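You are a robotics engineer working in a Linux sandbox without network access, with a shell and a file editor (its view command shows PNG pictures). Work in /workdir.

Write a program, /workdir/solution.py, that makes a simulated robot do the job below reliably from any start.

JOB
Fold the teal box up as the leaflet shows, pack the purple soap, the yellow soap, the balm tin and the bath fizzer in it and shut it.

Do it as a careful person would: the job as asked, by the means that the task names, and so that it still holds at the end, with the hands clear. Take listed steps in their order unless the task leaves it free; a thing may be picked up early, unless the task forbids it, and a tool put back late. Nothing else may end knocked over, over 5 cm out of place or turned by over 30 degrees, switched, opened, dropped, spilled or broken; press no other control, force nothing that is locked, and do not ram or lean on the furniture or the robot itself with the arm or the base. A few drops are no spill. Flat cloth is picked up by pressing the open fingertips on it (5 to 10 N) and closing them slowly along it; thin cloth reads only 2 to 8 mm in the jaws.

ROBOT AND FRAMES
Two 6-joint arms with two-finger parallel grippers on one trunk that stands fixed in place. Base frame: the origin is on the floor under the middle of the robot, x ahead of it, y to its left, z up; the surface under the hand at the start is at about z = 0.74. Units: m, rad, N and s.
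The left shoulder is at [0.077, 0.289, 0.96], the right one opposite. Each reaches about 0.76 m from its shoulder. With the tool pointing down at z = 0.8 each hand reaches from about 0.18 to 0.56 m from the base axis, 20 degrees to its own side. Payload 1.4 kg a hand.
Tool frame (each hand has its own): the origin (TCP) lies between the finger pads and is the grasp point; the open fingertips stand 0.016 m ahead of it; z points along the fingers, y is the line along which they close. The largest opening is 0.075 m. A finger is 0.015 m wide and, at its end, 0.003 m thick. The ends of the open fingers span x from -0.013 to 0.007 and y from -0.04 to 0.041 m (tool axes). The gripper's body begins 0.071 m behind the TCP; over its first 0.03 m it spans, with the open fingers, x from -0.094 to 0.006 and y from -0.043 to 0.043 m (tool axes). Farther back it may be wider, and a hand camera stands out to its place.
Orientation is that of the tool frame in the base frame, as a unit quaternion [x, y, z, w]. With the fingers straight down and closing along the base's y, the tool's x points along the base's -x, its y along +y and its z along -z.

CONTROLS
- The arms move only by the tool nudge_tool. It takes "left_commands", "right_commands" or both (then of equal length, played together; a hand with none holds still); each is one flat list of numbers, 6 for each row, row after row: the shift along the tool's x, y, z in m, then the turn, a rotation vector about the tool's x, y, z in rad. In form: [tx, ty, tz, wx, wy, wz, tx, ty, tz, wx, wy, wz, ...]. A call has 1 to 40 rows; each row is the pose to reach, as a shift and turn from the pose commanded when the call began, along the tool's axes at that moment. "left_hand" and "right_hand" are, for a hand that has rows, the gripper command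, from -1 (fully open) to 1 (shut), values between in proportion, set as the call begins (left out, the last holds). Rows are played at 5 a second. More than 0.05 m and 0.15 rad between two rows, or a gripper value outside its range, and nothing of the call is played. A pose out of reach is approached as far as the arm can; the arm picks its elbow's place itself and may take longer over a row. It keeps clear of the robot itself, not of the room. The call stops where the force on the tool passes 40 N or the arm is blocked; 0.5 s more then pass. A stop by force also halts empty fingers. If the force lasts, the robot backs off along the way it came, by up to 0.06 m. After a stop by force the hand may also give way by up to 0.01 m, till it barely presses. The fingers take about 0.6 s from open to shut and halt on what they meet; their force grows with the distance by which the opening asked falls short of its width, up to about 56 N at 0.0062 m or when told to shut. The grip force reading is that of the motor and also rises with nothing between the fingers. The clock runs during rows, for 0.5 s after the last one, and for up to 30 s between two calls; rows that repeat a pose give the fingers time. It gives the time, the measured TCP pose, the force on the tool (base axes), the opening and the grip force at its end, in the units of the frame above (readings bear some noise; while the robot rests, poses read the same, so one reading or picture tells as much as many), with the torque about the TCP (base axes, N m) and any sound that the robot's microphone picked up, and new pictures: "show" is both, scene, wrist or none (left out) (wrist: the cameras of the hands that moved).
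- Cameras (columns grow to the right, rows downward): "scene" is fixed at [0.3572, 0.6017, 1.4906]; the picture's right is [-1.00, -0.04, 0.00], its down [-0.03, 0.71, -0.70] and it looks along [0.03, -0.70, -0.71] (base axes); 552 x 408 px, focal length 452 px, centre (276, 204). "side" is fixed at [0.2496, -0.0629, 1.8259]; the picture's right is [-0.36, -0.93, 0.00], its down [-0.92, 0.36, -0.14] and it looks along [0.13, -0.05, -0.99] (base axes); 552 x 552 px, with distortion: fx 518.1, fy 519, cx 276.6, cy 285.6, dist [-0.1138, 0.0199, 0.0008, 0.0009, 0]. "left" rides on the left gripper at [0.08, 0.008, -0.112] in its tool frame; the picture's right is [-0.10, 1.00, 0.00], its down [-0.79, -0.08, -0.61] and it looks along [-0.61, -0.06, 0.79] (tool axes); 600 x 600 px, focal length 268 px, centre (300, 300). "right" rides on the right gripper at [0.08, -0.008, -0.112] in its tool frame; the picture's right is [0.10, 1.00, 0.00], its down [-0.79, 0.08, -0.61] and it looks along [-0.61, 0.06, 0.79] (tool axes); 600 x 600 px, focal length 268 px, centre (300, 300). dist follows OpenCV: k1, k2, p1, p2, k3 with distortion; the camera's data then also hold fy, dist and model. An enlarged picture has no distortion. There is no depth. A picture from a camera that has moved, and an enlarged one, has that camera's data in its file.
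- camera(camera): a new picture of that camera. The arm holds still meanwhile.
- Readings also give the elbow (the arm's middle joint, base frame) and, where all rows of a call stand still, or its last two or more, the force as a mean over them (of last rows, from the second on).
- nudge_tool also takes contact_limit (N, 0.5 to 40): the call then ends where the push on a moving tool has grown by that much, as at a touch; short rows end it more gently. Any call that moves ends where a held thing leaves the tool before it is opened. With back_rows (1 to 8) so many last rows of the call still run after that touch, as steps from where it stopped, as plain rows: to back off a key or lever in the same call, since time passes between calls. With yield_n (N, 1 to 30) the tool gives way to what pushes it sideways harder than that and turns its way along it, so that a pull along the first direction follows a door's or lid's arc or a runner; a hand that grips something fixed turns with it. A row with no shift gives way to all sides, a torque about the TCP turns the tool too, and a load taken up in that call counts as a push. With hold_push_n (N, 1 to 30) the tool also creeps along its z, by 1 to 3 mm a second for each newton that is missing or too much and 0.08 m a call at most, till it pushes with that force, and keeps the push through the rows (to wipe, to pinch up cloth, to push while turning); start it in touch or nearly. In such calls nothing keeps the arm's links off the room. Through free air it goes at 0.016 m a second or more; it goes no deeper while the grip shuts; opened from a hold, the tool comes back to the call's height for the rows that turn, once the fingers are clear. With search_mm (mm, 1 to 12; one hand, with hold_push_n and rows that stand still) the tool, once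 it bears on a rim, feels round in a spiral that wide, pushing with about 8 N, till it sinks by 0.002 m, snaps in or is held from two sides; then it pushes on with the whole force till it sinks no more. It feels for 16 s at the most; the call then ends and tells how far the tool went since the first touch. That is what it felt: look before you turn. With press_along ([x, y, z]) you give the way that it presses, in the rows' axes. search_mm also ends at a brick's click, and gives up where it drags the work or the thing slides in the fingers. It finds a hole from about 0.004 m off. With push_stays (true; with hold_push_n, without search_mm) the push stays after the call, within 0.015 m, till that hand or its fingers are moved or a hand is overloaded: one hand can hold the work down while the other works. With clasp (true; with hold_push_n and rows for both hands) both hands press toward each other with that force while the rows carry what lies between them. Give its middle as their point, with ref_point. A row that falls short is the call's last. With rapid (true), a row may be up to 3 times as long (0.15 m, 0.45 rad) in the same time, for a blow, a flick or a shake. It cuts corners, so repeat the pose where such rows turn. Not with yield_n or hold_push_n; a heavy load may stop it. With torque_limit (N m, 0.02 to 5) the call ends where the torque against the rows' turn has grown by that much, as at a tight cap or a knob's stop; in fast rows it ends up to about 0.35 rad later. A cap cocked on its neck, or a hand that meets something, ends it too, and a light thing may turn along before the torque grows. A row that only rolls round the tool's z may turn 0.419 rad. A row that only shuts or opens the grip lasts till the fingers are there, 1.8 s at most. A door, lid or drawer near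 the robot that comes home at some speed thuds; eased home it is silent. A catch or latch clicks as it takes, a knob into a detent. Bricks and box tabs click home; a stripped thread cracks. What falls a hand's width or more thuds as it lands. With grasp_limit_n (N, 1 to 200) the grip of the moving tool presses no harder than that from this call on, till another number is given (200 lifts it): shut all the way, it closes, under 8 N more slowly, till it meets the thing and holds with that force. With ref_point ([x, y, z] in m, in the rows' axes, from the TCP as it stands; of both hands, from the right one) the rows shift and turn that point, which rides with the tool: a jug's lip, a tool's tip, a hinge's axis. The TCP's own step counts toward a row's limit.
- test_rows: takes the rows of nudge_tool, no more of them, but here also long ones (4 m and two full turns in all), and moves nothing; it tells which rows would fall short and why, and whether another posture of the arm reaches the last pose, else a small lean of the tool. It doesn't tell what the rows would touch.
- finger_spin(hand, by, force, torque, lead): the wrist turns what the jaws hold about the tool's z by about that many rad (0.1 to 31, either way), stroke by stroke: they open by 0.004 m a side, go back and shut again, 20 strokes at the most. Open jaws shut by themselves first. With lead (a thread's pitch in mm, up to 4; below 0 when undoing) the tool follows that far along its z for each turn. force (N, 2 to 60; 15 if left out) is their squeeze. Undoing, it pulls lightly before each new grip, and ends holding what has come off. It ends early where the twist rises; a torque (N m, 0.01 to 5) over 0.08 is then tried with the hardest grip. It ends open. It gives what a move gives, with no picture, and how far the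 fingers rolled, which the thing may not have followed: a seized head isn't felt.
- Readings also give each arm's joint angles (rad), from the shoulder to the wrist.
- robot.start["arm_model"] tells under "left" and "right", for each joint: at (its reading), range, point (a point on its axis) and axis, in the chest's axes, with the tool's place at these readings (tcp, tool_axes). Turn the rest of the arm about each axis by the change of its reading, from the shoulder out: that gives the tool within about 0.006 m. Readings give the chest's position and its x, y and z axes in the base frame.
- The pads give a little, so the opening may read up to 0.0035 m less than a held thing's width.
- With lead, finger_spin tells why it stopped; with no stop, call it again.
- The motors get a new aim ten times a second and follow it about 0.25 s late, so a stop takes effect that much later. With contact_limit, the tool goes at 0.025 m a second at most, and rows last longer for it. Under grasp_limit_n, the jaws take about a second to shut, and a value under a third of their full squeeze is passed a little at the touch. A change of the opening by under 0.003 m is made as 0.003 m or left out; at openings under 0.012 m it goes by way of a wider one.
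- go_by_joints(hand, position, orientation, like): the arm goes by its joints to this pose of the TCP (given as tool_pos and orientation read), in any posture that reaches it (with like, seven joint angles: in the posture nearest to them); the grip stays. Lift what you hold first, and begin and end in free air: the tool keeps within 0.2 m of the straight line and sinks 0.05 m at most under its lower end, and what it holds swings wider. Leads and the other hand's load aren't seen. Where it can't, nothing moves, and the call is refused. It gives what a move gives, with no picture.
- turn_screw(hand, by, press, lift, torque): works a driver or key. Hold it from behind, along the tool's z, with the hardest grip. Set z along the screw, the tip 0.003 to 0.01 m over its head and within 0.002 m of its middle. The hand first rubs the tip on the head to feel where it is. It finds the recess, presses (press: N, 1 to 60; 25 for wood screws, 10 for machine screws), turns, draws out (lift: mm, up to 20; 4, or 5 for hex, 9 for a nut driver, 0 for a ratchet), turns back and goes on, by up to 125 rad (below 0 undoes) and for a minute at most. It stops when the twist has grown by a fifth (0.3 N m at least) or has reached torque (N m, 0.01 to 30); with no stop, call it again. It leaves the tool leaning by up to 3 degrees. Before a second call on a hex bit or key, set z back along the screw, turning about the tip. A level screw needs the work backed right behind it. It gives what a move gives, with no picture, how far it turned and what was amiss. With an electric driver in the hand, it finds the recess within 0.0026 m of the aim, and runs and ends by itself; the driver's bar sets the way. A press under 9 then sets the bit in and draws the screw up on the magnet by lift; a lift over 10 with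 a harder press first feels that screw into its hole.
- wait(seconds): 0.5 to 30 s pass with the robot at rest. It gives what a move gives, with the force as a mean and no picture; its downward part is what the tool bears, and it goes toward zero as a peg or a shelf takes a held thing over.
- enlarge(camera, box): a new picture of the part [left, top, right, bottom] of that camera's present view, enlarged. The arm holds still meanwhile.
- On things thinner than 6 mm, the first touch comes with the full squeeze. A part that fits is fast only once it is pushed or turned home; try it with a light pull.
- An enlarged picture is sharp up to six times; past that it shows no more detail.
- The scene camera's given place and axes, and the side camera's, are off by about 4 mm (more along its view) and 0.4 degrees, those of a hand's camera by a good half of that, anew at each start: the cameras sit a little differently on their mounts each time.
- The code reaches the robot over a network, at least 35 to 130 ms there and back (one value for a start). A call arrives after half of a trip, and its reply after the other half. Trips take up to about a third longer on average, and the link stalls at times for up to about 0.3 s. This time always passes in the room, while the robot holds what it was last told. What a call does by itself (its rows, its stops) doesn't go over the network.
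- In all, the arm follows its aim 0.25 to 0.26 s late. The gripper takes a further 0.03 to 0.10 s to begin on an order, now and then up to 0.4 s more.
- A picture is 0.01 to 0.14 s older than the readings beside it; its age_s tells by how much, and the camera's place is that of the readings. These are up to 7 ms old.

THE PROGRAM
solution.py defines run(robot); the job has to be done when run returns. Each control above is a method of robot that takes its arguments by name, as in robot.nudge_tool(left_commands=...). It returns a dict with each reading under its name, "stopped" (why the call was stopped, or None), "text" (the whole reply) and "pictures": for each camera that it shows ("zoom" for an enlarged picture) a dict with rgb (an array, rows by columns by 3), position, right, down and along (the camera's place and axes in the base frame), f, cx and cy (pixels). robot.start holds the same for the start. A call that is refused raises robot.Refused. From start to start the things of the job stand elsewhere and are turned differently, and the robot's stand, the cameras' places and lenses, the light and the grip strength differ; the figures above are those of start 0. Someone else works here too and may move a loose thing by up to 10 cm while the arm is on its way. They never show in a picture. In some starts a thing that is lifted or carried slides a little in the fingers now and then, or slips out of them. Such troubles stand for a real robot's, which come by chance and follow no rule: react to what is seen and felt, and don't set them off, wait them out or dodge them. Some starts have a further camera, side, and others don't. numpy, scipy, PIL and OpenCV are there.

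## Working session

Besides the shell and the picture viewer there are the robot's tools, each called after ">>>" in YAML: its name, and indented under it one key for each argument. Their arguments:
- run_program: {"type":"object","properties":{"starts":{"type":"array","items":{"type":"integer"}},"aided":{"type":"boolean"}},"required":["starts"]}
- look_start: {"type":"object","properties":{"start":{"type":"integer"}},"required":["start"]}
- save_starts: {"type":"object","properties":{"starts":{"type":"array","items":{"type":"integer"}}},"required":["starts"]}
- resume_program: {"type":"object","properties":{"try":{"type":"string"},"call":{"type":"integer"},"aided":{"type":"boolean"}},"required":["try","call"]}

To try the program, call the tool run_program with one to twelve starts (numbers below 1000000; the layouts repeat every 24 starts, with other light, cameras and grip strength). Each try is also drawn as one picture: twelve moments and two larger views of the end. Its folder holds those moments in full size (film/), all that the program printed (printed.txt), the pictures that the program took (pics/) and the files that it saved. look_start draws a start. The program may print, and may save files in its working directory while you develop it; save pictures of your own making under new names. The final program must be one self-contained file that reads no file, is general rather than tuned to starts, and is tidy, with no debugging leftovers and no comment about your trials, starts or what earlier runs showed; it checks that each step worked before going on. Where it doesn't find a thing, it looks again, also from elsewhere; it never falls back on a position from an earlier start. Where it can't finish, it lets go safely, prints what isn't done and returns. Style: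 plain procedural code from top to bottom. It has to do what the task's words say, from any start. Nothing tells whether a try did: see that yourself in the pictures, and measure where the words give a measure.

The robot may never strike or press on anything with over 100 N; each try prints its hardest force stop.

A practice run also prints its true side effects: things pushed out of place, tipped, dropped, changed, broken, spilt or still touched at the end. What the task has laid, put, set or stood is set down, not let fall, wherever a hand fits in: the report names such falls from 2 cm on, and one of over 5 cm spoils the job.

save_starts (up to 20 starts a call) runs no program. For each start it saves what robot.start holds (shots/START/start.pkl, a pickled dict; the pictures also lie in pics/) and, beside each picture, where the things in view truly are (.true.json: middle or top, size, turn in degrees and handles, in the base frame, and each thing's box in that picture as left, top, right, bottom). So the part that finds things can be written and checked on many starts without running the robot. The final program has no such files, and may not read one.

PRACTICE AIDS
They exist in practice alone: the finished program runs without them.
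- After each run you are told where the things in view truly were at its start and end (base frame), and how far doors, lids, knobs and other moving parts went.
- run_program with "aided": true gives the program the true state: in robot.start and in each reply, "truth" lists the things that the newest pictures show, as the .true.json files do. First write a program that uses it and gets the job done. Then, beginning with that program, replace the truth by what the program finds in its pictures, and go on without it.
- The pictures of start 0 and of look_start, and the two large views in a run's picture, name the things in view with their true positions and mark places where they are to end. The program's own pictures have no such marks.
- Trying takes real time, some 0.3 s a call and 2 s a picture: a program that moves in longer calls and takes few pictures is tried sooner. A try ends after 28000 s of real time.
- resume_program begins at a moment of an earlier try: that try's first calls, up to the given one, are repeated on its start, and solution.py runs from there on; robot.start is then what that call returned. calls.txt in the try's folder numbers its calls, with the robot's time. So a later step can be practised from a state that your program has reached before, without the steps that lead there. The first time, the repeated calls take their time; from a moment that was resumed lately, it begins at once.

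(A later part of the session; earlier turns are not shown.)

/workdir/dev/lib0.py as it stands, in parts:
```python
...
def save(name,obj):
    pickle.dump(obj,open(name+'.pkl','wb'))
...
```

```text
start 161: the program ran to its end; ended at 991 s after 644 calls; force stops 0; side effects: none; picture: runs/165_start161/film.png
truly, at the start (base frame, m): teal box middle [0.331, -0.127, 0.741], turned -67.0 degrees; purple soap middle [0.245, 0.113, 0.751], turned -143.0 degrees; teal box inside top [0.333, -0.127, 0.743], turned -67.0 degrees; yellow soap middle [0.316, -0.412, 0.751], turned -83.0 degrees; balm tin middle [0.395, 0.201, 0.75], turned -34.0 degrees; bath fizzer middle [0.465, -0.37, 0.752], turned -128.0 degrees; teal box right side middle [0.375, -0.231, 0.741], turned to 0.0 degrees (shut 90.0, open 0.0); teal box right front ear middle [0.283, -0.27, 0.741], turned to -0.0 degrees (shut 90.0, open 0.0); teal box left side middle [0.287, -0.023, 0.741], turned to 0.0 degrees (shut 90.0, open 0.0); teal box front wall middle [0.241, -0.166, 0.741], turned to -0.0 degrees (shut 90.0, open 0.0); teal box right back ear middle [0.465, -0.193, 0.741], turned to 0.0 degrees (shut 90.0, open 0.0); teal box wall top middle [0.218, -0.175, 0.741], turned to -0.0 degrees (shut 90.0, open 0.0); teal box left back ear middle [0.377, 0.015, 0.741], turned to 0.0 degrees (shut 90.0, open 0.0); teal box left front ear middle [0.195, -0.062, 0.741], turned to -0.0 degrees (shut 90.0, open 0.0); teal box inner wall middle [0.195, -0.185, 0.741], turned to -0.0 degrees (shut 90.0, open 0.0); teal box back wall middle [0.422, -0.089, 0.741], turned to -0.0 degrees (shut 90.0, open 0.0)
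truly, at the end (base frame, m): teal box middle [0.375, -0.073, 0.741], turned -1.0 degrees; purple soap middle [0.334, -0.037, 0.754], turned 178.0 degrees; teal box inside top [0.375, -0.072, 0.743], turned -1.0 degrees; yellow soap middle [0.335, -0.093, 0.754], turned -1.0 degrees; balm tin middle [0.415, -0.035, 0.753], turned -13.0 degrees; bath fizzer middle [0.41, -0.094, 0.755], turned -40.0 degrees; teal box wall top middle [0.373, -0.147, 0.785], turned to 88.4 degrees (shut 90.0, open 0.0); teal box left front ear middle [0.308, -0.145, 0.763], turned to 89.5 degrees (shut 90.0, open 0.0); teal box left lid wing middle [0.29, -0.068, 0.767], turned to 98.8 degrees (shut 90.0, open 0.0); teal box lid middle [0.375, -0.067, 0.784], turned to 92.3 degrees (shut 90.0, open 0.0); teal box lid flap middle [0.373, -0.139, 0.765], turned to 87.5 degrees (shut 90.0, open 0.0); teal box left side middle [0.283, -0.071, 0.763], turned to 89.1 degrees (shut 90.0, open 0.0); teal box inner wall middle [0.373, -0.143, 0.764], turned to 90.6 degrees (shut 90.0, open 0.0); teal box front wall middle [0.373, -0.15, 0.763], turned to 89.3 degrees (shut 90.0, open 0.0); teal box right front ear middle [0.438, -0.148, 0.763], turned to 89.5 degrees (shut 90.0, open 0.0); teal box left back ear middle [0.309, 0.001, 0.763], turned to 89.4 degrees (shut 90.0, open 0.0)
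truly, parts that move: teal box right side turns from 90 (shut) to 0 (open) degrees: 0 at the start, 0 to 135.8 on the way, 89.1 at the end; teal box right front ear turns from 90 (shut) to 0 (open) degrees: -0 at the start, -2.9 to 153.5 on the way, 89.5 at the end; teal box left side turns from 90 (shut) to 0 (open) degrees: 0 at the start, 0 to 136.7 on the way, 89.1 at the end; teal box front wall turns from 90 (shut) to 0 (open) degrees: -0 at the start, -0 to 89.9 on the way, 89.3 at the end; teal box right back ear turns from 90 (shut) to 0 (open) degrees: 0 at the start, -2.9 to 147.7 on the way, 89.4 at the end; teal box wall top turns from 90 (shut) to 0 (open) degrees: -0 at the start, -0 to 99.3 on the way, 88.4 at the end; teal box left back ear turns from 90 (shut) to 0 (open) degrees: 0 at the start, -4.8 to 146.5 on the way, 89.4 at the end; teal box left front ear turns from 90 (shut) to 0 (open) degrees: -0 at the start, -4.8 to 143.2 on the way, 89.5 at the end
The box is folded, packed and shut.

start 162: the program ran to its end; ended at 919 s after 592 calls; force stops 0; side effects: none; picture: runs/165_start162/film.png
truly, at the start (base frame, m): teal box middle [0.351, 0.087, 0.741], turned -81.0 degrees; purple soap middle [0.411, 0.443, 0.751], turned -5.0 degrees; teal box inside top [0.352, 0.087, 0.743], turned -81.0 degrees; yellow soap middle [0.31, -0.097, 0.751], turned -9.0 degrees; balm tin middle [0.385, 0.37, 0.75], turned 179.0 degrees; bath fizzer middle [0.446, -0.19, 0.752], turned 85.0 degrees; teal box right front ear middle [0.27, -0.041, 0.741], turned to -0.0 degrees (shut 90.0, open 0.0); teal box front wall middle [0.254, 0.071, 0.741], turned to -0.0 degrees (shut 90.0, open 0.0); teal box wall top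 middle [0.229, 0.067, 0.741], turned to -0.0 degrees (shut 90.0, open 0.0); teal box right side middle [0.369, -0.025, 0.741], turned to 0.0 degrees (shut 90.0, open 0.0); teal box inner wall middle [0.205, 0.063, 0.741], turned to 0.0 degrees (shut 90.0, open 0.0); teal box left side middle [0.332, 0.198, 0.741], turned to 0.0 degrees (shut 90.0, open 0.0); teal box left front ear middle [0.233, 0.182, 0.741], turned to -0.0 degrees (shut 90.0, open 0.0); teal box left back ear middle [0.428, 0.214, 0.741], turned to 0.0 degrees (shut 90.0, open 0.0); teal box right back ear middle [0.465, -0.008, 0.741], turned to 0.0 degrees (shut 90.0, open 0.0); teal box back wall middle [0.448, 0.103, 0.741], turned to -0.0 degrees (shut 90.0, open 0.0)
truly, at the end (base frame, m): teal box middle [0.374, -0.072, 0.741], turned -1.0 degrees; purple soap middle [0.411, -0.033, 0.754], turned -1.0 degrees; teal box inside top [0.374, -0.071, 0.743], turned -1.0 degrees; yellow soap middle [0.412, -0.091, 0.754], turned 0.0 degrees; balm tin middle [0.33, -0.032, 0.753], turned 120.0 degrees; bath fizzer middle [0.334, -0.089, 0.755], turned 23.0 degrees; teal box wall top middle [0.373, -0.146, 0.784], turned to 91.8 degrees (shut 90.0, open 0.0); teal box left front ear middle [0.308, -0.145, 0.763], turned to 89.5 degrees (shut 90.0, open 0.0); teal box left lid wing middle [0.29, -0.067, 0.767], turned to 100.2 degrees (shut 90.0, open 0.0); teal box lid middle [0.374, -0.065, 0.783], turned to 93.8 degrees (shut 90.0, open 0.0); teal box left side middle [0.282, -0.071, 0.763], turned to 89.6 degrees (shut 90.0, open 0.0); teal box lid flap middle [0.373, -0.138, 0.765], turned to 85.8 degrees (shut 90.0, open 0.0); teal box inner wall middle [0.373, -0.142, 0.763], turned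 to 87.2 degrees (shut 90.0, open 0.0); teal box front wall middle [0.373, -0.149, 0.763], turned to 89.3 degrees (shut 90.0, open 0.0); teal box left back ear middle [0.307, 0.002, 0.763], turned to 89.3 degrees (shut 90.0, open 0.0); teal box right front ear middle [0.437, -0.146, 0.763], turned to 89.5 degrees (shut 90.0, open 0.0)
truly, parts that move: teal box right front ear turns from 90 (shut) to 0 (open) degrees: -0 at the start, -4.2 to 148.1 on the way, 89.5 at the end; teal box front wall turns from 90 (shut) to 0 (open) degrees: -0 at the start, -0 to 89.9 on the way, 89.3 at the end; teal box wall top turns from 90 (shut) to 0 (open) degrees: -0 at the start, -0 to 99.6 on the way, 91.8 at the end; teal box right side turns from 90 (shut) to 0 (open) degrees: 0 at the start, 0 to 136.4 on the way, 89.6 at the end; teal box inner wall turns from 90 (shut) to 0 (open) degrees: 0 at the start, 0 to 102 on the way, 87.2 at the end; teal box left side turns from 90 (shut) to 0 (open) degrees: 0 at the start, 0 to 136.6 on the way, 89.6 at the end; teal box left front ear turns from 90 (shut) to 0 (open) degrees: -0 at the start, -4.6 to 145.5 on the way, 89.5 at the end; teal box left back ear turns from 90 (shut) to 0 (open) degrees: 0 at the start, -4.6 to 149.3 on the way, 89.3 at the end
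The box is folded, packed and shut.

start 163: the program ran to its end; ended at 952 s after 614 calls; force stops 0; side effects: none; picture: runs/165_start163/film.png
truly, at the start (base frame, m): teal box middle [0.441, 0.034, 0.741], turned -71.0 degrees; purple soap middle [0.308, 0.28, 0.751], turned -89.0 degrees; teal box inside top [0.442, 0.035, 0.743], turned -71.0 degrees; yellow soap middle [0.349, -0.216, 0.751], turned 142.0 degrees; balm tin middle [0.487, 0.28, 0.75], turned 23.0 degrees; bath fizzer middle [0.456, -0.193, 0.752], turned 118.0 degrees; teal box left side middle [0.404, 0.141, 0.741], turned to 0.0 degrees (shut 90.0, open 0.0); teal box left front ear middle [0.309, 0.109, 0.741], turned to -0.0 degrees (shut 90.0, open 0.0); teal box left back ear middle [0.497, 0.173, 0.741], turned to 0.0 degrees (shut 90.0, open 0.0); teal box front wall middle [0.348, 0.002, 0.741], turned to -0.0 degrees (shut 90.0, open 0.0); teal box wall top middle [0.324, -0.006, 0.741], turned to -0.0 degrees (shut 90.0, open 0.0); teal box inner wall middle [0.301, -0.014, 0.741], turned to 0.0 degrees (shut 90.0, open 0.0); teal box back wall middle [0.534, 0.066, 0.741], turned to -0.0 degrees (shut 90.0, open 0.0); teal box left lid wing middle [0.591, 0.195, 0.741], turned to 0.0 degrees (shut 90.0, open 0.0); teal box lid middle [0.622, 0.096, 0.741], turned to 0.0 degrees (shut 90.0, open 0.0); teal box right side middle [0.478, -0.073, 0.741], turned to 0.0 degrees (shut 90.0, open 0.0)
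truly, at the end (base frame, m): teal box middle [0.376, -0.076, 0.741], turned 0.0 degrees; purple soap middle [0.413, -0.038, 0.754], turned -1.0 degrees; teal box inside top [0.376, -0.074, 0.743], turned 0.0 degrees; yellow soap middle [0.335, -0.093, 0.754], turned 179.0 degrees; balm tin middle [0.34, -0.037, 0.753], turned 31.0 degrees; teal box wall top middle [0.375, -0.149, 0.785], turned to 88.3 degrees (shut 90.0, open 0.0); teal box left front ear middle [0.311, -0.149, 0.763], turned to 89.5 degrees (shut 90.0, open 0.0); teal box left lid wing middle [0.292, -0.072, 0.767], turned to 100.9 degrees (shut 90.0, open 0.0); teal box lid middle [0.376, -0.07, 0.783], turned to 91.7 degrees (shut 90.0, open 0.0); teal box left side middle [0.284, -0.075, 0.763], turned to 89.1 degrees (shut 90.0, open 0.0); teal box lid flap middle [0.375, -0.142, 0.765], turned to 88.3 degrees (shut 90.0, open 0.0); teal box inner wall middle [0.375, -0.145, 0.764], turned to 90.8 degrees (shut 90.0, open 0.0); teal box front wall middle [0.375, -0.153, 0.763], turned to 89.3 degrees (shut 90.0, open 0.0); teal box left back ear middle [0.309, -0.002, 0.763], turned to 89.5 degrees (shut 90.0, open 0.0); teal box back wall middle [0.376, 0.001, 0.763], turned to 89.2 degrees (shut 90.0, open 0.0); teal box right lid wing middle [0.46, -0.073, 0.767], turned to 101.0 degrees (shut 90.0, open 0.0)
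truly, parts that move: teal box left side turns from 90 (shut) to 0 (open) degrees: 0 at the start, 0 to 136.6 on the way, 89.1 at the end; teal box left front ear turns from 90 (shut) to 0 (open) degrees: -0 at the start, -4.7 to 145.5 on the way, 89.5 at the end; teal box left back ear turns from 90 (shut) to 0 (open) degrees: 0 at the start, -4.7 to 144.4 on the way, 89.5 at the end; teal box front wall turns from 90 (shut) to 0 (open) degrees: -0 at the start, -0 to 89.9 on the way, 89.3 at the end; teal box wall top turns from 90 (shut) to 0 (open) degrees: -0 at the start, -0 to 100.3 on the way, 88.3 at the end; teal box inner wall turns from 90 (shut) to 0 (open) degrees: 0 at the start, 0 to 108.6 on the way, 90.8 at the end; teal box back wall turns from 90 (shut) to 0 (open) degrees: -0 at the start, -1.1 to 90.7 on the way, 89.2 at the end; teal box left lid wing turns from 90 (shut) to 0 (open) degrees: 0 at the start, 0 to 172 on the way, 100.9 at the end
The box is folded, packed and shut.

start 164: the program ran to its end; ended at 952 s after 602 calls; force stops 0; side effects: none; picture: runs/165_start164/film.png
truly, at the start (base frame, m): teal box middle [0.357, -0.078, 0.741], turned -95.0 degrees; purple soap middle [0.263, 0.134, 0.751], turned 87.0 degrees; teal box inside top [0.359, -0.078, 0.743], turned -95.0 degrees; yellow soap middle [0.457, -0.253, 0.751], turned -81.0 degrees; balm tin middle [0.486, 0.136, 0.75], turned -172.0 degrees; bath fizzer middle [0.549, -0.286, 0.752], turned -144.0 degrees; teal box left side middle [0.366, 0.035, 0.741], turned to 0.0 degrees (shut 90.0, open 0.0); teal box left front ear middle [0.266, 0.044, 0.741], turned to -0.0 degrees (shut 90.0, open 0.0); teal box right side middle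 [0.347, -0.19, 0.741], turned to 0.0 degrees (shut 90.0, open 0.0); teal box right front ear middle [0.247, -0.182, 0.741], turned to -0.0 degrees (shut 90.0, open 0.0); teal box left back ear middle [0.464, 0.027, 0.741], turned to 0.0 degrees (shut 90.0, open 0.0); teal box front wall middle [0.259, -0.069, 0.741], turned to -0.0 degrees (shut 90.0, open 0.0); teal box right back ear middle [0.445, -0.198, 0.741], turned to 0.0 degrees (shut 90.0, open 0.0); teal box wall top middle [0.234, -0.067, 0.741], turned to -0.0 degrees (shut 90.0, open 0.0); teal box inner wall middle [0.21, -0.065, 0.741], turned to 0.0 degrees (shut 90.0, open 0.0); teal box back wall middle [0.455, -0.086, 0.741], turned to -0.0 degrees (shut 90.0, open 0.0)
truly, at the end (base frame, m): teal box middle [0.376, -0.072, 0.741], turned 0.0 degrees; purple soap middle [0.416, -0.034, 0.754], turned 180.0 degrees; teal box inside top [0.376, -0.07, 0.743], turned 0.0 degrees; balm tin middle [0.338, -0.034, 0.753], turned -157.0 degrees; bath fizzer middle [0.334, -0.09, 0.755], turned -46.0 degrees; teal box wall top middle [0.376, -0.145, 0.785], turned to 89.0 degrees (shut 90.0, open 0.0); teal box left front ear middle [0.311, -0.145, 0.763], turned to 89.5 degrees (shut 90.0, open 0.0); teal box left lid wing middle [0.292, -0.068, 0.768], turned to 100.8 degrees (shut 90.0, open 0.0); teal box lid middle [0.376, -0.065, 0.784], turned to 93.1 degrees (shut 90.0, open 0.0); teal box left side middle [0.284, -0.072, 0.763], turned to 89.2 degrees (shut 90.0, open 0.0); teal box lid flap middle [0.376, -0.137, 0.766], turned to 86.5 degrees (shut 90.0, open 0.0); teal box inner wall middle [0.376, -0.142, 0.764], turned to 90.1 degrees (shut 90.0, open 0.0); teal box front wall middle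 [0.376, -0.149, 0.763], turned to 89.3 degrees (shut 90.0, open 0.0); teal box left back ear middle [0.308, 0.002, 0.763], turned to 89.3 degrees (shut 90.0, open 0.0); teal box right front ear middle [0.44, -0.145, 0.763], turned to 89.5 degrees (shut 90.0, open 0.0); teal box back wall middle [0.376, 0.006, 0.763], turned to 87.5 degrees (shut 90.0, open 0.0)
truly, parts that move: teal box left side turns from 90 (shut) to 0 (open) degrees: 0 at the start, 0 to 135.8 on the way, 89.2 at the end; teal box left front ear turns from 90 (shut) to 0 (open) degrees: -0 at the start, -3.1 to 143.8 on the way, 89.5 at the end; teal box right side turns from 90 (shut) to 0 (open) degrees: 0 at the start, 0 to 136.8 on the way, 89.2 at the end; teal box right front ear turns from 90 (shut) to 0 (open) degrees: -0 at the start, -5 to 150.2 on the way, 89.5 at the end; teal box left back ear turns from 90 (shut) to 0 (open) degrees: 0 at the start, -3 to 146.3 on the way, 89.3 at the end; teal box front wall turns from 90 (shut) to 0 (open) degrees: -0 at the start, -0 to 89.9 on the way, 89.3 at the end; teal box right back ear turns from 90 (shut) to 0 (open) degrees: 0 at the start, -5 to 148.3 on the way, 89.4 at the end; teal box wall top turns from 90 (shut) to 0 (open) degrees: -0 at the start, -0 to 99.2 on the way, 89 at the end
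The box is folded, packed and shut.

start 165: the program ran to its end; ended at 968 s after 615 calls; force stops 0; side effects: none; picture: runs/165_start165/film.png
truly, at the start (base frame, m): teal box middle [0.323, 0.097, 0.741], turned -52.0 degrees; purple soap middle [0.249, 0.316, 0.751], turned 91.0 degrees; teal box inside top [0.325, 0.098, 0.743], turned -52.0 degrees; yellow soap middle [0.478, -0.157, 0.751], turned -135.0 degrees; balm tin middle [0.454, 0.442, 0.75], turned -12.0 degrees; bath fizzer middle [0.372, -0.169, 0.752], turned -153.0 degrees; teal box left back ear middle [0.33, 0.246, 0.741], turned to 0.0 degrees (shut 90.0, open 0.0); teal box right front ear middle [0.314, -0.054, 0.741], turned to -0.0 degrees (shut 90.0, open 0.0); teal box wall top middle [0.226, 0.021, 0.741], turned to -0.0 degrees (shut 90.0, open 0.0); teal box inner wall middle [0.207, 0.006, 0.741], turned to 0.0 degrees (shut 90.0, open 0.0); teal box front wall middle [0.246, 0.036, 0.741], turned to -0.0 degrees (shut 90.0, open 0.0); teal box left side middle [0.253, 0.186, 0.741], turned to 0.0 degrees (shut 90.0, open 0.0); teal box left lid wing middle [0.412, 0.298, 0.741], turned to 0.0 degrees (shut 90.0, open 0.0); teal box back wall middle [0.4, 0.158, 0.741], turned to -0.0 degrees (shut 90.0, open 0.0); teal box right side middle [0.393, 0.008, 0.741], turned to 0.0 degrees (shut 90.0, open 0.0); teal box lid middle [0.474, 0.215, 0.741], turned to 0.0 degrees (shut 90.0, open 0.0)
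truly, at the end (base frame, m): teal box middle [0.375, -0.073, 0.741], turned 0.0 degrees; purple soap middle [0.336, -0.037, 0.754], turned -1.0 degrees; teal box inside top [0.375, -0.072, 0.743], turned 0.0 degrees; yellow soap middle [0.41, -0.089, 0.754], turned -179.0 degrees; balm tin middle [0.415, -0.035, 0.753], turned -32.0 degrees; bath fizzer middle [0.334, -0.091, 0.755], turned -163.0 degrees; teal box wall top middle [0.375, -0.147, 0.785], turned to 90.6 degrees (shut 90.0, open 0.0); teal box left front ear middle [0.31, -0.146, 0.763], turned to 89.5 degrees (shut 90.0, open 0.0); teal box left lid wing middle [0.291, -0.068, 0.767], turned to 100.8 degrees (shut 90.0, open 0.0); teal box lid middle [0.375, -0.066, 0.783], turned to 94.1 degrees (shut 90.0, open 0.0); teal box left side middle [0.283, -0.073, 0.763], turned to 89.5 degrees (shut 90.0, open 0.0); teal box lid flap middle [0.375, -0.138, 0.764], turned to 85.4 degrees (shut 90.0, open 0.0); teal box inner wall middle [0.375, -0.143, 0.763], turned to 88.4 degrees (shut 90.0, open 0.0); teal box front wall middle [0.375, -0.15, 0.763], turned to 89.3 degrees (shut 90.0, open 0.0); teal box left back ear middle [0.308, 0.0, 0.763], turned to 89.3 degrees (shut 90.0, open 0.0); teal box right front ear middle [0.44, -0.147, 0.763], turned to 89.5 degrees (shut 90.0, open 0.0)
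truly, parts that move: teal box left back ear turns from 90 (shut) to 0 (open) degrees: 0 at the start, -4.7 to 148.7 on the way, 89.3 at the end; teal box right front ear turns from 90 (shut) to 0 (open) degrees: -0 at the start, -2.6 to 151.5 on the way, 89.5 at the end; teal box wall top turns from 90 (shut) to 0 (open) degrees: -0 at the start, -0 to 98.3 on the way, 90.6 at the end; teal box inner wall turns from 90 (shut) to 0 (open) degrees: 0 at the start, 0 to 108.9 on the way, 88.4 at the end; teal box front wall turns from 90 (shut) to 0 (open) degrees: -0 at the start, -0 to 91.4 on the way, 89.3 at the end; teal box left side turns from 90 (shut) to 0 (open) degrees: 0 at the start, 0 to 136.6 on the way, 89.5 at the end; teal box left lid wing turns from 90 (shut) to 0 (open) degrees: 0 at the start, 0 to 172 on the way, 100.8 at the end; teal box back wall turns from 90 (shut) to 0 (open) degrees: -0 at the start, -1 to 90.7 on the way, 87.2 at the end
The box is folded, packed and shut.

start 166: the program ran to its end; ended at 1054 s after 670 calls; force stops 0; side effects: none; picture: runs/165_start166/film.png
truly, at the start (base frame, m): teal box middle [0.493, -0.039, 0.741], turned 95.0 degrees; purple soap middle [0.308, 0.168, 0.751], turned -86.0 degrees; teal box inside top [0.491, -0.04, 0.743], turned 95.0 degrees; yellow soap middle [0.3, -0.373, 0.751], turned 18.0 degrees; balm tin middle [0.232, 0.152, 0.75], turned -123.0 degrees; bath fizzer middle [0.563, -0.273, 0.752], turned 70.0 degrees; teal box right lid wing middle [0.291, 0.047, 0.741], turned to 0.0 degrees (shut 90.0, open 0.0); teal box left lid wing middle [0.309, -0.159, 0.741], turned to 0.0 degrees (shut 90.0, open 0.0); teal box left back ear middle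 [0.406, -0.16, 0.741], turned to 0.0 degrees (shut 90.0, open 0.0); teal box right back ear middle [0.386, 0.065, 0.741], turned to 0.0 degrees (shut 90.0, open 0.0); teal box lid middle [0.303, -0.056, 0.741], turned to 0.0 degrees (shut 90.0, open 0.0); teal box back wall middle [0.395, -0.048, 0.741], turned to -0.0 degrees (shut 90.0, open 0.0); teal box left side middle [0.503, -0.152, 0.741], turned to 0.0 degrees (shut 90.0, open 0.0); teal box right side middle [0.483, 0.073, 0.741], turned to 0.0 degrees (shut 90.0, open 0.0); teal box lid flap middle [0.214, -0.064, 0.741], turned to 0.0 degrees (shut 90.0, open 0.0); teal box left front ear middle [0.603, -0.143, 0.741], turned to -0.0 degrees (shut 90.0, open 0.0)
truly, at the end (base frame, m): teal box middle [0.374, -0.082, 0.741], turned 0.0 degrees; purple soap middle [0.334, -0.044, 0.754], turned -1.0 degrees; teal box inside top [0.374, -0.08, 0.743], turned 0.0 degrees; yellow soap middle [0.334, -0.098, 0.754], turned -1.0 degrees; balm tin middle [0.41, -0.041, 0.753], turned -125.0 degrees; bath fizzer middle [0.41, -0.101, 0.755], turned 160.0 degrees; teal box wall top middle [0.373, -0.156, 0.785], turned to 88.1 degrees (shut 90.0, open 0.0); teal box left front ear middle [0.309, -0.155, 0.763], turned to 89.5 degrees (shut 90.0, open 0.0); teal box left lid wing middle [0.29, -0.077, 0.768], turned to 100.7 degrees (shut 90.0, open 0.0); teal box lid middle [0.374, -0.075, 0.784], turned to 93.2 degrees (shut 90.0, open 0.0); teal box left side middle [0.282, -0.081, 0.763], turned to 89.1 degrees (shut 90.0, open 0.0); teal box lid flap middle [0.373, -0.147, 0.767], turned to 86.3 degrees (shut 90.0, open 0.0); teal box inner wall middle [0.373, -0.152, 0.764], turned to 90.9 degrees (shut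 90.0, open 0.0); teal box front wall middle [0.373, -0.159, 0.763], turned to 89.3 degrees (shut 90.0, open 0.0); teal box left back ear middle [0.307, -0.008, 0.763], turned to 89.3 degrees (shut 90.0, open 0.0); teal box right front ear middle [0.438, -0.156, 0.763], turned to 89.5 degrees (shut 90.0, open 0.0)
truly, parts that move: teal box right lid wing turns from 90 (shut) to 0 (open) degrees: 0 at the start, 0 to 172 on the way, 101 at the end; teal box left lid wing turns from 90 (shut) to 0 (open) degrees: 0 at the start, 0 to 172 on the way, 100.7 at the end; teal box left back ear turns from 90 (shut) to 0 (open) degrees: 0 at the start, -5.5 to 146.8 on the way, 89.3 at the end; teal box right back ear turns from 90 (shut) to 0 (open) degrees: 0 at the start, -3.5 to 148.5 on the way, 89.3 at the end; teal box lid turns from 90 (shut) to 0 (open) degrees: 0 at the start, -0.7 to 93.2 on the way, 93.2 at the end; teal box back wall turns from 90 (shut) to 0 (open) degrees: -0 at the start, -1.1 to 90.6 on the way, 87.1 at the end; teal box left side turns from 90 (shut) to 0 (open) degrees: 0 at the start, 0 to 137 on the way, 89.1 at the end; teal box right side turns from 90 (shut) to 0 (open) degrees: 0 at the start, 0 to 136.1 on the way, 89.1 at the end
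The box is folded, packed and shut.
```

```bash
cd /workdir && cmp solution.py dev/final_v7.py && wc -l solution.py && ls runs | tail -15 && cat src/f_lid.py
```

```text
1646 solution.py
163_start153
163_start154
164_start144
165_start155
165_start156
165_start157
165_start158
165_start159
165_start160
165_start161
165_start162
165_start163
165_start164
165_start165
165_start166


# ---------------------------------------------------------------- the lid

# For each flap of the lid: where the box has to lie; the flap's width, the place along its crease and the direction of the
# left hand's camera, for creasing and for folding; where the right hand holds the lid, how far and how long the flap is
# folded; and the least angle at which it must stay. The wings have to pass the sides by themselves; the tuck keeps some spring.
LID_FLAPS = {
    'right wing': SimpleNamespace(place=TURNED_PLACE + [-0.003, 0, 0], crease=(0.034, -0.2, 90), edge=(0.034, -0.21, 270),
                                  fold=(spot(0.15, 0.055, TURNED @ Rx(28) @ Rz(120) @ DOWN), 166, 5), least=86),
    'left wing': SimpleNamespace(place=TURNED_PLACE + [0.014, -0.005, 0], crease=(0.034, 0.22, 90), edge=(0.034, 0.22, 90),
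                                 fold=(spot(0.155, -0.053, TURNED @ Rx(28) @ Rz(30) @ DOWN), 166, 5), least=86),
    'tuck': SimpleNamespace(place=TURNED_PLACE + [0.008, 0, 0], crease=(0.035, 0, 180), edge=(0.035, 0, 180),
                            fold=(spot(0.165, 0, TURNED @ Rx(25) @ DOWN), 114, 0.5), least=45)}
TUCK_GAP = 0.034  # the right hand's opening while it works on the lid


def fold_flap(name):
    flap = LID_FLAPS[name]
    place_box(flap.place, 0.016, name, about=0.2)
    if S.folds[name] < 10:
        crease(name, *flap.crease)
        place_box(flap.place, 0.016, name, about=0.2)
    move({'right': aside('right'), 'left': pose(Rz(flap.edge[2] - 180) @ DOWN, (0.38, 0.18, 0.9))}, {'left': 0.026}, by_joints=True)
    fold_over('left', name, *flap.edge, *flap.fold)
    move({'right': aside('right')}, by_joints=True)
    if S.folds[name] < flap.least:
        raise Failed(f'the {name} does not stay in')


def crease_back():
    """Lift the lid by its tuck to break the back wall's crease. A pull keeps the lid's own crease straight."""
    place_box(TURNED_PLACE, 0.02, 'tuck', 'back', 'lid')
    if S.folds['back'] > 13:
        return
    hold = spot(0.066, 0.012, TURNED @ Rx(10) @ Rz(-12) @ DOWN)
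    move({'right': pin('right', hold, 0.06)}, {'right': SHUT}, by_joints=True)
    grip_wall(28, 'left', 'tuck', 0, 180, 35)
    S.folds.update(back=0, lid=0)
    F, grip = hinge('back'), on_wall('left', 'tuck', 0, 180, 35)

    def swung(angle, pull=0):
        tip = apply(F @ pose(Rx(angle), 0) @ np.linalg.inv(F), apply(grip, TIP))
        R = turn(np.radians(0.65 * angle) * F[:3, 0]) @ grip[:3, :3]
        return pressing('left', pose(R, tip - R @ TIP), F[:3, :3] @ [0, *polar(pull, angle + 14)])

    move({'right': [pin('right', hold, 0.012), pin('right', hold), pin('right', hold, 0, 24)]}, step=0.015)
    move({'left': [swung(angle, pull) for angle, pull in ((8, 3), (18, 8), (30, 10), (42, 10), (55, 7))]}, step=0.012)
    LOG('lifted', TRUE('left', *LID), felt('left').round(1))
    pause(2.5)
    move({'left': [swung(45, 2), swung(30), swung(18)]}, step=0.02)
    move({'right': [pin('right', hold), pin('right', hold, 0.07)]}, step=0.015)
    move({}, {'left': 0.05}, linger=2, grasp_limit_n=200)
    move({'left': shifted(aimed('left'), [0, 0, 0.06])})
    S.folds.update(back=18, tuck=50)
    find_box('back', 'lid')
    ALL('back')
    if S.folds['back'] < 13:
        raise Failed('the back wall could not be creased')


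def behind(lean, place, force=(0, 0)):
    """The left hand's aim at the back crease of the turned box."""
    return at_hinge('left', hinge('back'), 180, lean, place, 0, force)


def push_lid_over():
    """Lift the lid that lies back, and the back wall with it, and push on until the lid's crease gives."""
    move({'left': [behind(lean, (y, z), (-n, 0)) for lean, y, z, n in (
        (60, 0.125, 0.05, 0), (60, 0.09, 0.075, 0.5), (58, 0.05, 0.087, 1), (52, 0.02, 0.088, 1.2),
        (45, -0.005, 0.086, 1.5))]}, step=0.013)
    push_along('left', [behind(lean, (y, z)) for lean, y, z in (
        (40, -0.018, 0.082), (36, -0.028, 0.078), (36, -0.038, 0.075), (36, -0.046, 0.072))], 8)
    move({'left': behind(36, (in_hinge('left', hinge('back'))[0] - 0.002, 0.069), (-0.5, -2))}, step=0.01)


def push_back_wall():
    """Under a lid that is creased already, push on the wall itself; else the wings would come down on the ears."""
    move({'left': [behind(lean, (y, z), (-n, 0)) for lean, y, z, n in (
        (60, 0.06, 0.02, 0), (50, 0.025, 0.031, 0.5), (45, 0.008, 0.037, 1.5), (40, 0, 0.038, 3))]}, step=0.013, linger=1)
    move({'left': [behind(36, (-0.004, 0.05), (-2.5, 0)), behind(36, (-0.012, 0.052), (-1, -2))]}, step=0.008, linger=1)


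def raise_lid():
    """Get under the lid and stand the back wall up, with the right hand as a stop in front."""
    move({'left': behind(45, (0.23, 0.13)), 'right': front(35, (0.008, 0.07))}, {h: SHUT for h in HANDS}, by_joints=True)
    move({'left': [behind(60, place) for place in ((0.235, 0.03), (0.2, 0.012), (0.16, 0.015))],
          'right': [front(35, (0.008, 0.012)), front(35, (0.008, 0)), front(35, (0.008, 0), force=(0, -20))]}, step=0.02)
    if S.folds['back'] + S.folds['lid'] > 70:
        push_back_wall()
    else:
        push_lid_over()
    move({'right': [front(35, (0.008, 0.002)), front(25, (0.035, 0.02)), front(15, (0.035, 0.07))]}, step=0.02)
    move({'right': front(15, (0.04, 0.13))}, {'right': TUCK_GAP})
    S.folds.update(back=90, lid=55, tuck=50)
    look('right', 'lid')
    LOG('raised', S.place, S.folds['lid'], TRUE('left', *LID), in_hinge('left', hinge('back')), felt('left').round(1))
    if not 25 < S.folds['lid'] < 75:
        raise Failed('the lid does not lean over the box')


def tuck_in():
    """With the left hand as a stop behind the box, lead the tuck in behind the inner wall."""
    def on_tuck(tilt, slope, clear=0.0, force=0.0):
        """The outer fingertip on the tuck, the lid `tilt` degrees above level and the tuck `slope` degrees below."""
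        corner = [-0.153, 0.044 + clear] + polar(0.143, tilt)
        lean = np.degrees(np.arcsin((polar(0.023, tilt + slope)[1] + HALF) / (TUCK_GAP + 0.002))) - tilt + 9
        return front(lean, corner + polar(0.023, -slope) + polar(HALF, 90 - slope), TUCK_GAP / 2, (-force, 0))

    move({'right': [on_tuck(32, 22, 0.06), on_tuck(46, 8, 0.02), on_tuck(46, 8, 0.004)]}, step=0.02)
    move({'right': [on_tuck(40, 16), on_tuck(33, 27), on_tuck(26, 42, 0, 0.5)]}, step=0.01)
    TELL_LID('taken')
    move({'left': [behind(30, (0, 0.075)), behind(20, (0.025, 0.055)), behind(10, (0.02, 0.012)), behind(8, (0.006, 0.008))]},
         step=0.015)
    settle({'left': behind(8, (0.006, 0.008))})
    move({'left': [behind(8, (0.006, 0)), behind(8, (0.006, 0), (0, -20))]}, step=0.012)
    for tilt, slope in ((25, 52), (25, 66), (23, 80), (20, 88), (17, 92), (14, 94)):
        push_along('right', [on_tuck(tilt, slope, 0, 1)], 5.5, 0.008)
        TELL_LID((tilt, slope))
        if np.linalg.norm(felt('right')[:2]) > 8:
            raise Failed('the tuck does not give')
    gap = TUCK_GAP + 0.006
    move({'right': [front(lean, (y, 0.051), gap / 2, (-n, -1)) for lean, y, n in ((26, -0.017, 3), (16, -0.012, 1.5), (6, -0.006, 0))]},
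         {'right': gap}, step=0.01, linger=1)
    TELL_LID('handed')
    press_lid()
    move({'left': [behind(8, (0.009, 0.002)), behind(8, (0.03, 0.03)), behind(15, (0.09, 0.1))]}, step=0.015)


def on_lid(height):
    """The right hand's inner fingertip over the lid's front edge."""
    return leading(jaws('right'), 12, (-0.026, height))


def press_lid():
    """Press the lid's front edge down, and keep it there while its creases settle. Tells whether it went all the way."""
    move({'right': on_lid(0.051)}, step=0.008)
    push_along('right', [on_lid(z) for z in (0.047, 0.045, 0.043, 0.043)], 10, 0.005)
    TELL_LID('down')
    down = np.linalg.norm(felt('right')) < 8
    pause(8)
    move({'right': on_lid(0.11)}, step=0.015)
    return down


def measure_lid():
    """Tell from above whether the lid lies back, stands or is down. Gives the angle by which it is open."""
    views = views_from(DOWN, (0.30, 0.2, 0.95))
    states = [{**S.folds, 'back': back, 'lid': lid, 'tuck': tuck} for back, lid, tuck in
              ((14, 6, 50), (30, 15, 50), (50, 28, 50), (52, 49, 55), (89, 78, 94), (89, 91, 90))]
    S.folds = max(states, key=lambda folds: cover(views, folds))
    LOG('state', [round(cover(views, f)) for f in states])
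    find_box(*(['lid'] if S.folds['back'] > 80 else ['back', 'lid']))
    ALL('lid')
    return 180 - S.folds['back'] - S.folds['lid']


def shut_box():
    if measure_lid() > 30:
        place_box(TURNED_PLACE, 0.03, 'back', 'lid')
        raise_lid()
        tuck_in()
        if measure_lid() > 30:
            raise Failed('the lid springs open')
    move({'left': aside('left')}, {'right': 0.05}, by_joints=True)
    move({'right': on_lid(0.13)}, by_joints=True)
    if not press_lid() or measure_lid() > 5:
        raise Failed('the lid does not stay shut')
```

View /workdir/runs/165_start160/film.png

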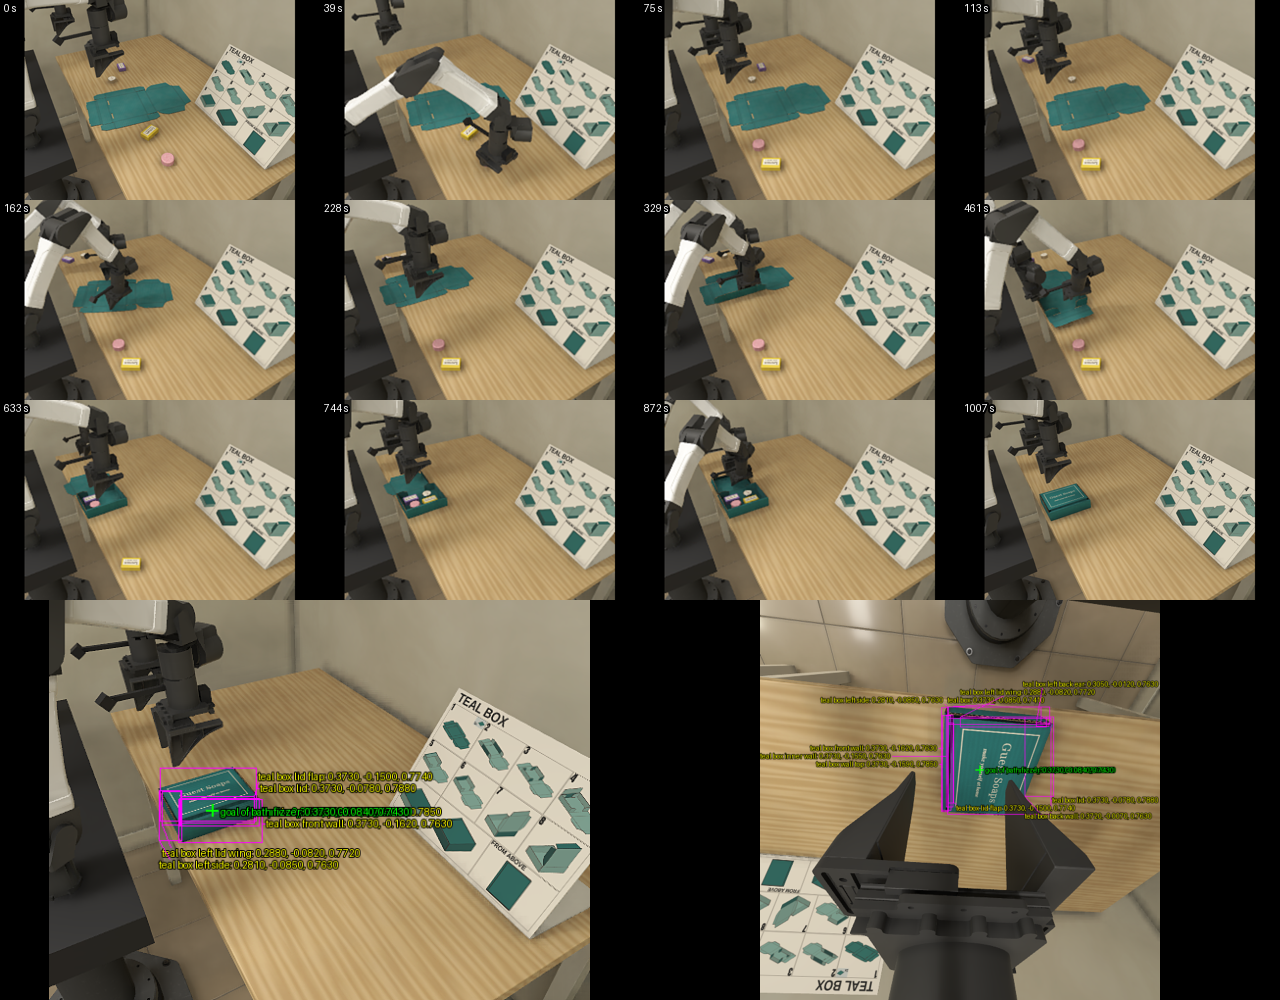

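```bash
cd /workdir && cat runs/165_start160/printed.txt; ls runs/165_start160 runs/165_start160/film; ls runs/165_start160/pics | tail -24; tail -40 runs/165_start160/calls.txt | cut -c1-220; cat src/g_run.py
```

```text
The box is folded, packed and shut.
runs/165_start160:
calls.txt
film
film.png
pics
printed.txt
solution.py

runs/165_start160/film:
00_0s.png
01_39s.png
02_75s.png
03_113s.png
04_162s.png
05_228s.png
06_329s.png
07_461s.png
08_633s.png
09_744s.png
10_872s.png
11_1007s.png
628_right.json
628_right.png
630_left.json
630_left.png
631_right.json
631_right.png
643_right.json
643_right.png
666_left.json
666_left.png
667_right.json
667_right.png
669_left.json
669_left.png
670_right.json
670_right.png
681_left.json
681_left.png
682_right.json
682_right.png
684_left.json
684_left.png
685_right.json
685_right.png
590 942.5 s nudge_tool
591 945.9 s nudge_tool
592 946.9 s nudge_tool
593 949.0 s nudge_tool
594 950.2 s nudge_tool
595 951.2 s nudge_tool
596 952.2 s nudge_tool
597 953.4 s nudge_tool
598 954.6 s nudge_tool
599 955.8 s nudge_tool
600 960.8 s nudge_tool
601 962.5 s nudge_tool
602 963.7 s nudge_tool
603 964.7 s nudge_tool
604 965.7 s nudge_tool
605 966.5 s nudge_tool
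606 975.2 s wait
607 976.8 s nudge_tool
608 980.6 s nudge_tool
609 982.5 s nudge_tool
610 982.6 s camera
611 982.7 s camera
612 984.0 s nudge_tool
613 984.1 s camera
614 984.2 s camera
615 985.8 s nudge_tool
616 987.2 s nudge_tool
617 989.8 s nudge_tool
618 990.6 s nudge_tool
619 991.5 s nudge_tool
620 992.3 s nudge_tool
621 993.1 s nudge_tool
622 1001.7 s wait
623 1003.5 s nudge_tool
624 1005.1 s nudge_tool
625 1005.2 s camera
626 1005.4 s camera
627 1006.6 s nudge_tool
628 1006.7 s camera
629 1006.9 s camera


# ---------------------------------------------------------------- the job

def clear_table():
    """Move the things aside and the blank to where both hands see it well, and calibrate anew there."""
    persist(find_blank, 0)
    for name in sorted(THINGS, key=lambda n: -abs(S.things.get(n, [0, 1])[1])):
        persist(park, name, tries=8)
    CHECK('cleared')
    persist(place_box, FLAT_PLACE, 0.02)
    persist(find_blank, 0.06)
    CHECK('placed')


def fold_tray():
    for step in (crease_side, fold_side, fold_ears):
        for h in HANDS:
            persist(step, h, tries=6)
        CHECK(step.__name__)
    for step in (crease_front, crease_top, lock_front):
        persist(step)
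        CHECK(step.__name__)


def pack_things():
    for name in sorted(THINGS, key=lambda n: abs(S.things[n][1])):
        persist(pack, name, tries=8)
    S.things = {}
    CHECK('packed')


def shut_lid():
    for name in LID_FLAPS:
        persist(fold_flap, name, tries=7)
    CHECK('flaps')
    persist(crease_back)
    CHECK('back')
    persist(shut_box)


def run(robot):
    begin(robot)
    stages = {'making room': clear_table, 'folding the box up': fold_tray, 'packing the things': pack_things,
              'shutting the box': shut_lid}
    for done, stage in enumerate(stages.values()):
        try:
            stage()
        except Failed as failure:
            back_off()
            print(f'Stopped because {failure}. Not done: {", ".join(list(stages)[done:])}.')
            return
    print('The box is folded, packed and shut.')
```

```bash
cd /workdir && python3 -c "
from PIL import Image
fs=['669_left','670_right','684_left','685_right']
im=Image.new('RGB',(1200,1200))
for i,f in enumerate(fs):
    im.paste(Image.open(f'runs/165_start160/pics/{f}.png'),((i%2)*600,(i//2)*600))
im.save('/tmp/s160.png')"
```

```text
(no output)
```

View /tmp/s160.png

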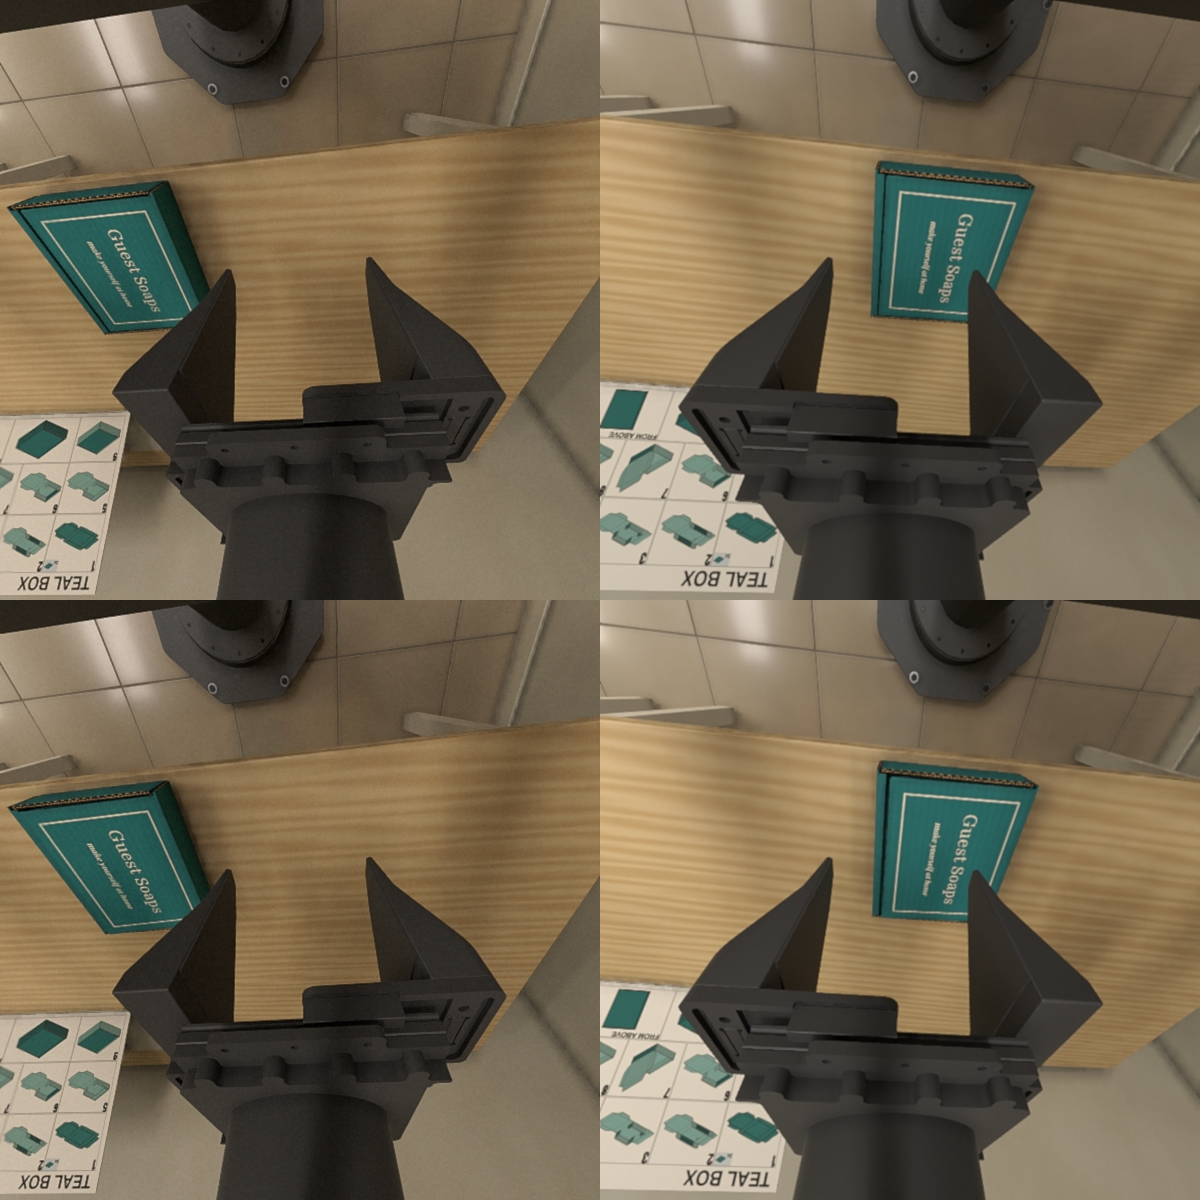

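```bash
cd /workdir && ls dev && cat dev/m.sh && cat dev/full.sh && cat dev/final.py && cat dev/ed.py && for f in dev/*.py; do grep -l "def AUTO" $f; done
```

```text
b.sh
cal.pkl
cal1.py
cal2.py
cal3.py
campos.py
d_fold_iron.bak
dry.py
dryall.py
e.sh
e1.py
e10.py
e2.py
e3.py
e4.py
e5.py
e6.py
e7.py
e8.py
e9.py
ed.py
f.sh
final.py
final_v1.py
final_v5.py
final_v7.py
flakes.py
full.sh
g.sh
geo.py
harness.py
l.sh
layouts.py
leaf.pkl
leaf.py
lib0.py
lk.py
m.sh
main.py
mc.py
pic2call.py
replay.py
s.sh
sheet.py
src_v1
src_v2
src_v3
src_v4
src_v5
src_v6
src_v7
t1.py
t10.py
t2.py
t3.py
t4.py
t5.py
t6.py
t7.py
t8.py
t9.py
vis0.py
vt.py
x.sh
#!/bin/bash
# m.sh  (main on stdin)
cat > /workdir/dev/main.py; cat /workdir/src/*.py /workdir/dev/harness.py /workdir/dev/main.py > /workdir/solution.py; python3 -m py_compile /workdir/solution.py && python3 -m pyflakes /workdir/solution.py 2>/dev/null | grep undefined
#!/bin/bash
/workdir/dev/m.sh <<'EOT'
def main(robot):
    START(robot)
    _run_stages()
def _run_stages():
    clear_table(); fold_tray(); pack_things(); shut_lid(); ALL('end'); LOG('DONE')
EOT
true
import re,glob,sys
s=''.join(open(f).read() for f in sorted(glob.glob('/workdir/src/*.py')))
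s='\n'.join(l for l in s.split('\n') if not re.match(r'\s*(LOG|ALL|TELL|TELL_LID|SNAP|CHECK)\(',l))
s=s.replace("        except Failed as failure:\n            if failures","        except Failed:\n            if failures").replace("    off = look_at(h, name)","    look_at(h, name)")
s=re.sub(r'\n{4,}','\n\n\n',s)
open(sys.argv[1] if len(sys.argv)>1 else '/workdir/solution.py','w').write(s)
compile(s,'solution','exec')
print(len(s.split('\n')),'lines; longest',max(map(len,s.split('\n'))))
def sub(f,a,b):
    p='/workdir/src/'+f; s=open(p).read(); assert s.count(a)==1,(f,a[:60],s.count(a)); open(p,'w').write(s.replace(a,b))
def cut(f,a,b,new):
    p='/workdir/src/'+f; s=open(p).read(); i=s.index(a); j=s.index(b,i) if b else len(s); open(p,'w').write(s[:i]+new+s[j:])
dev/harness.py
```

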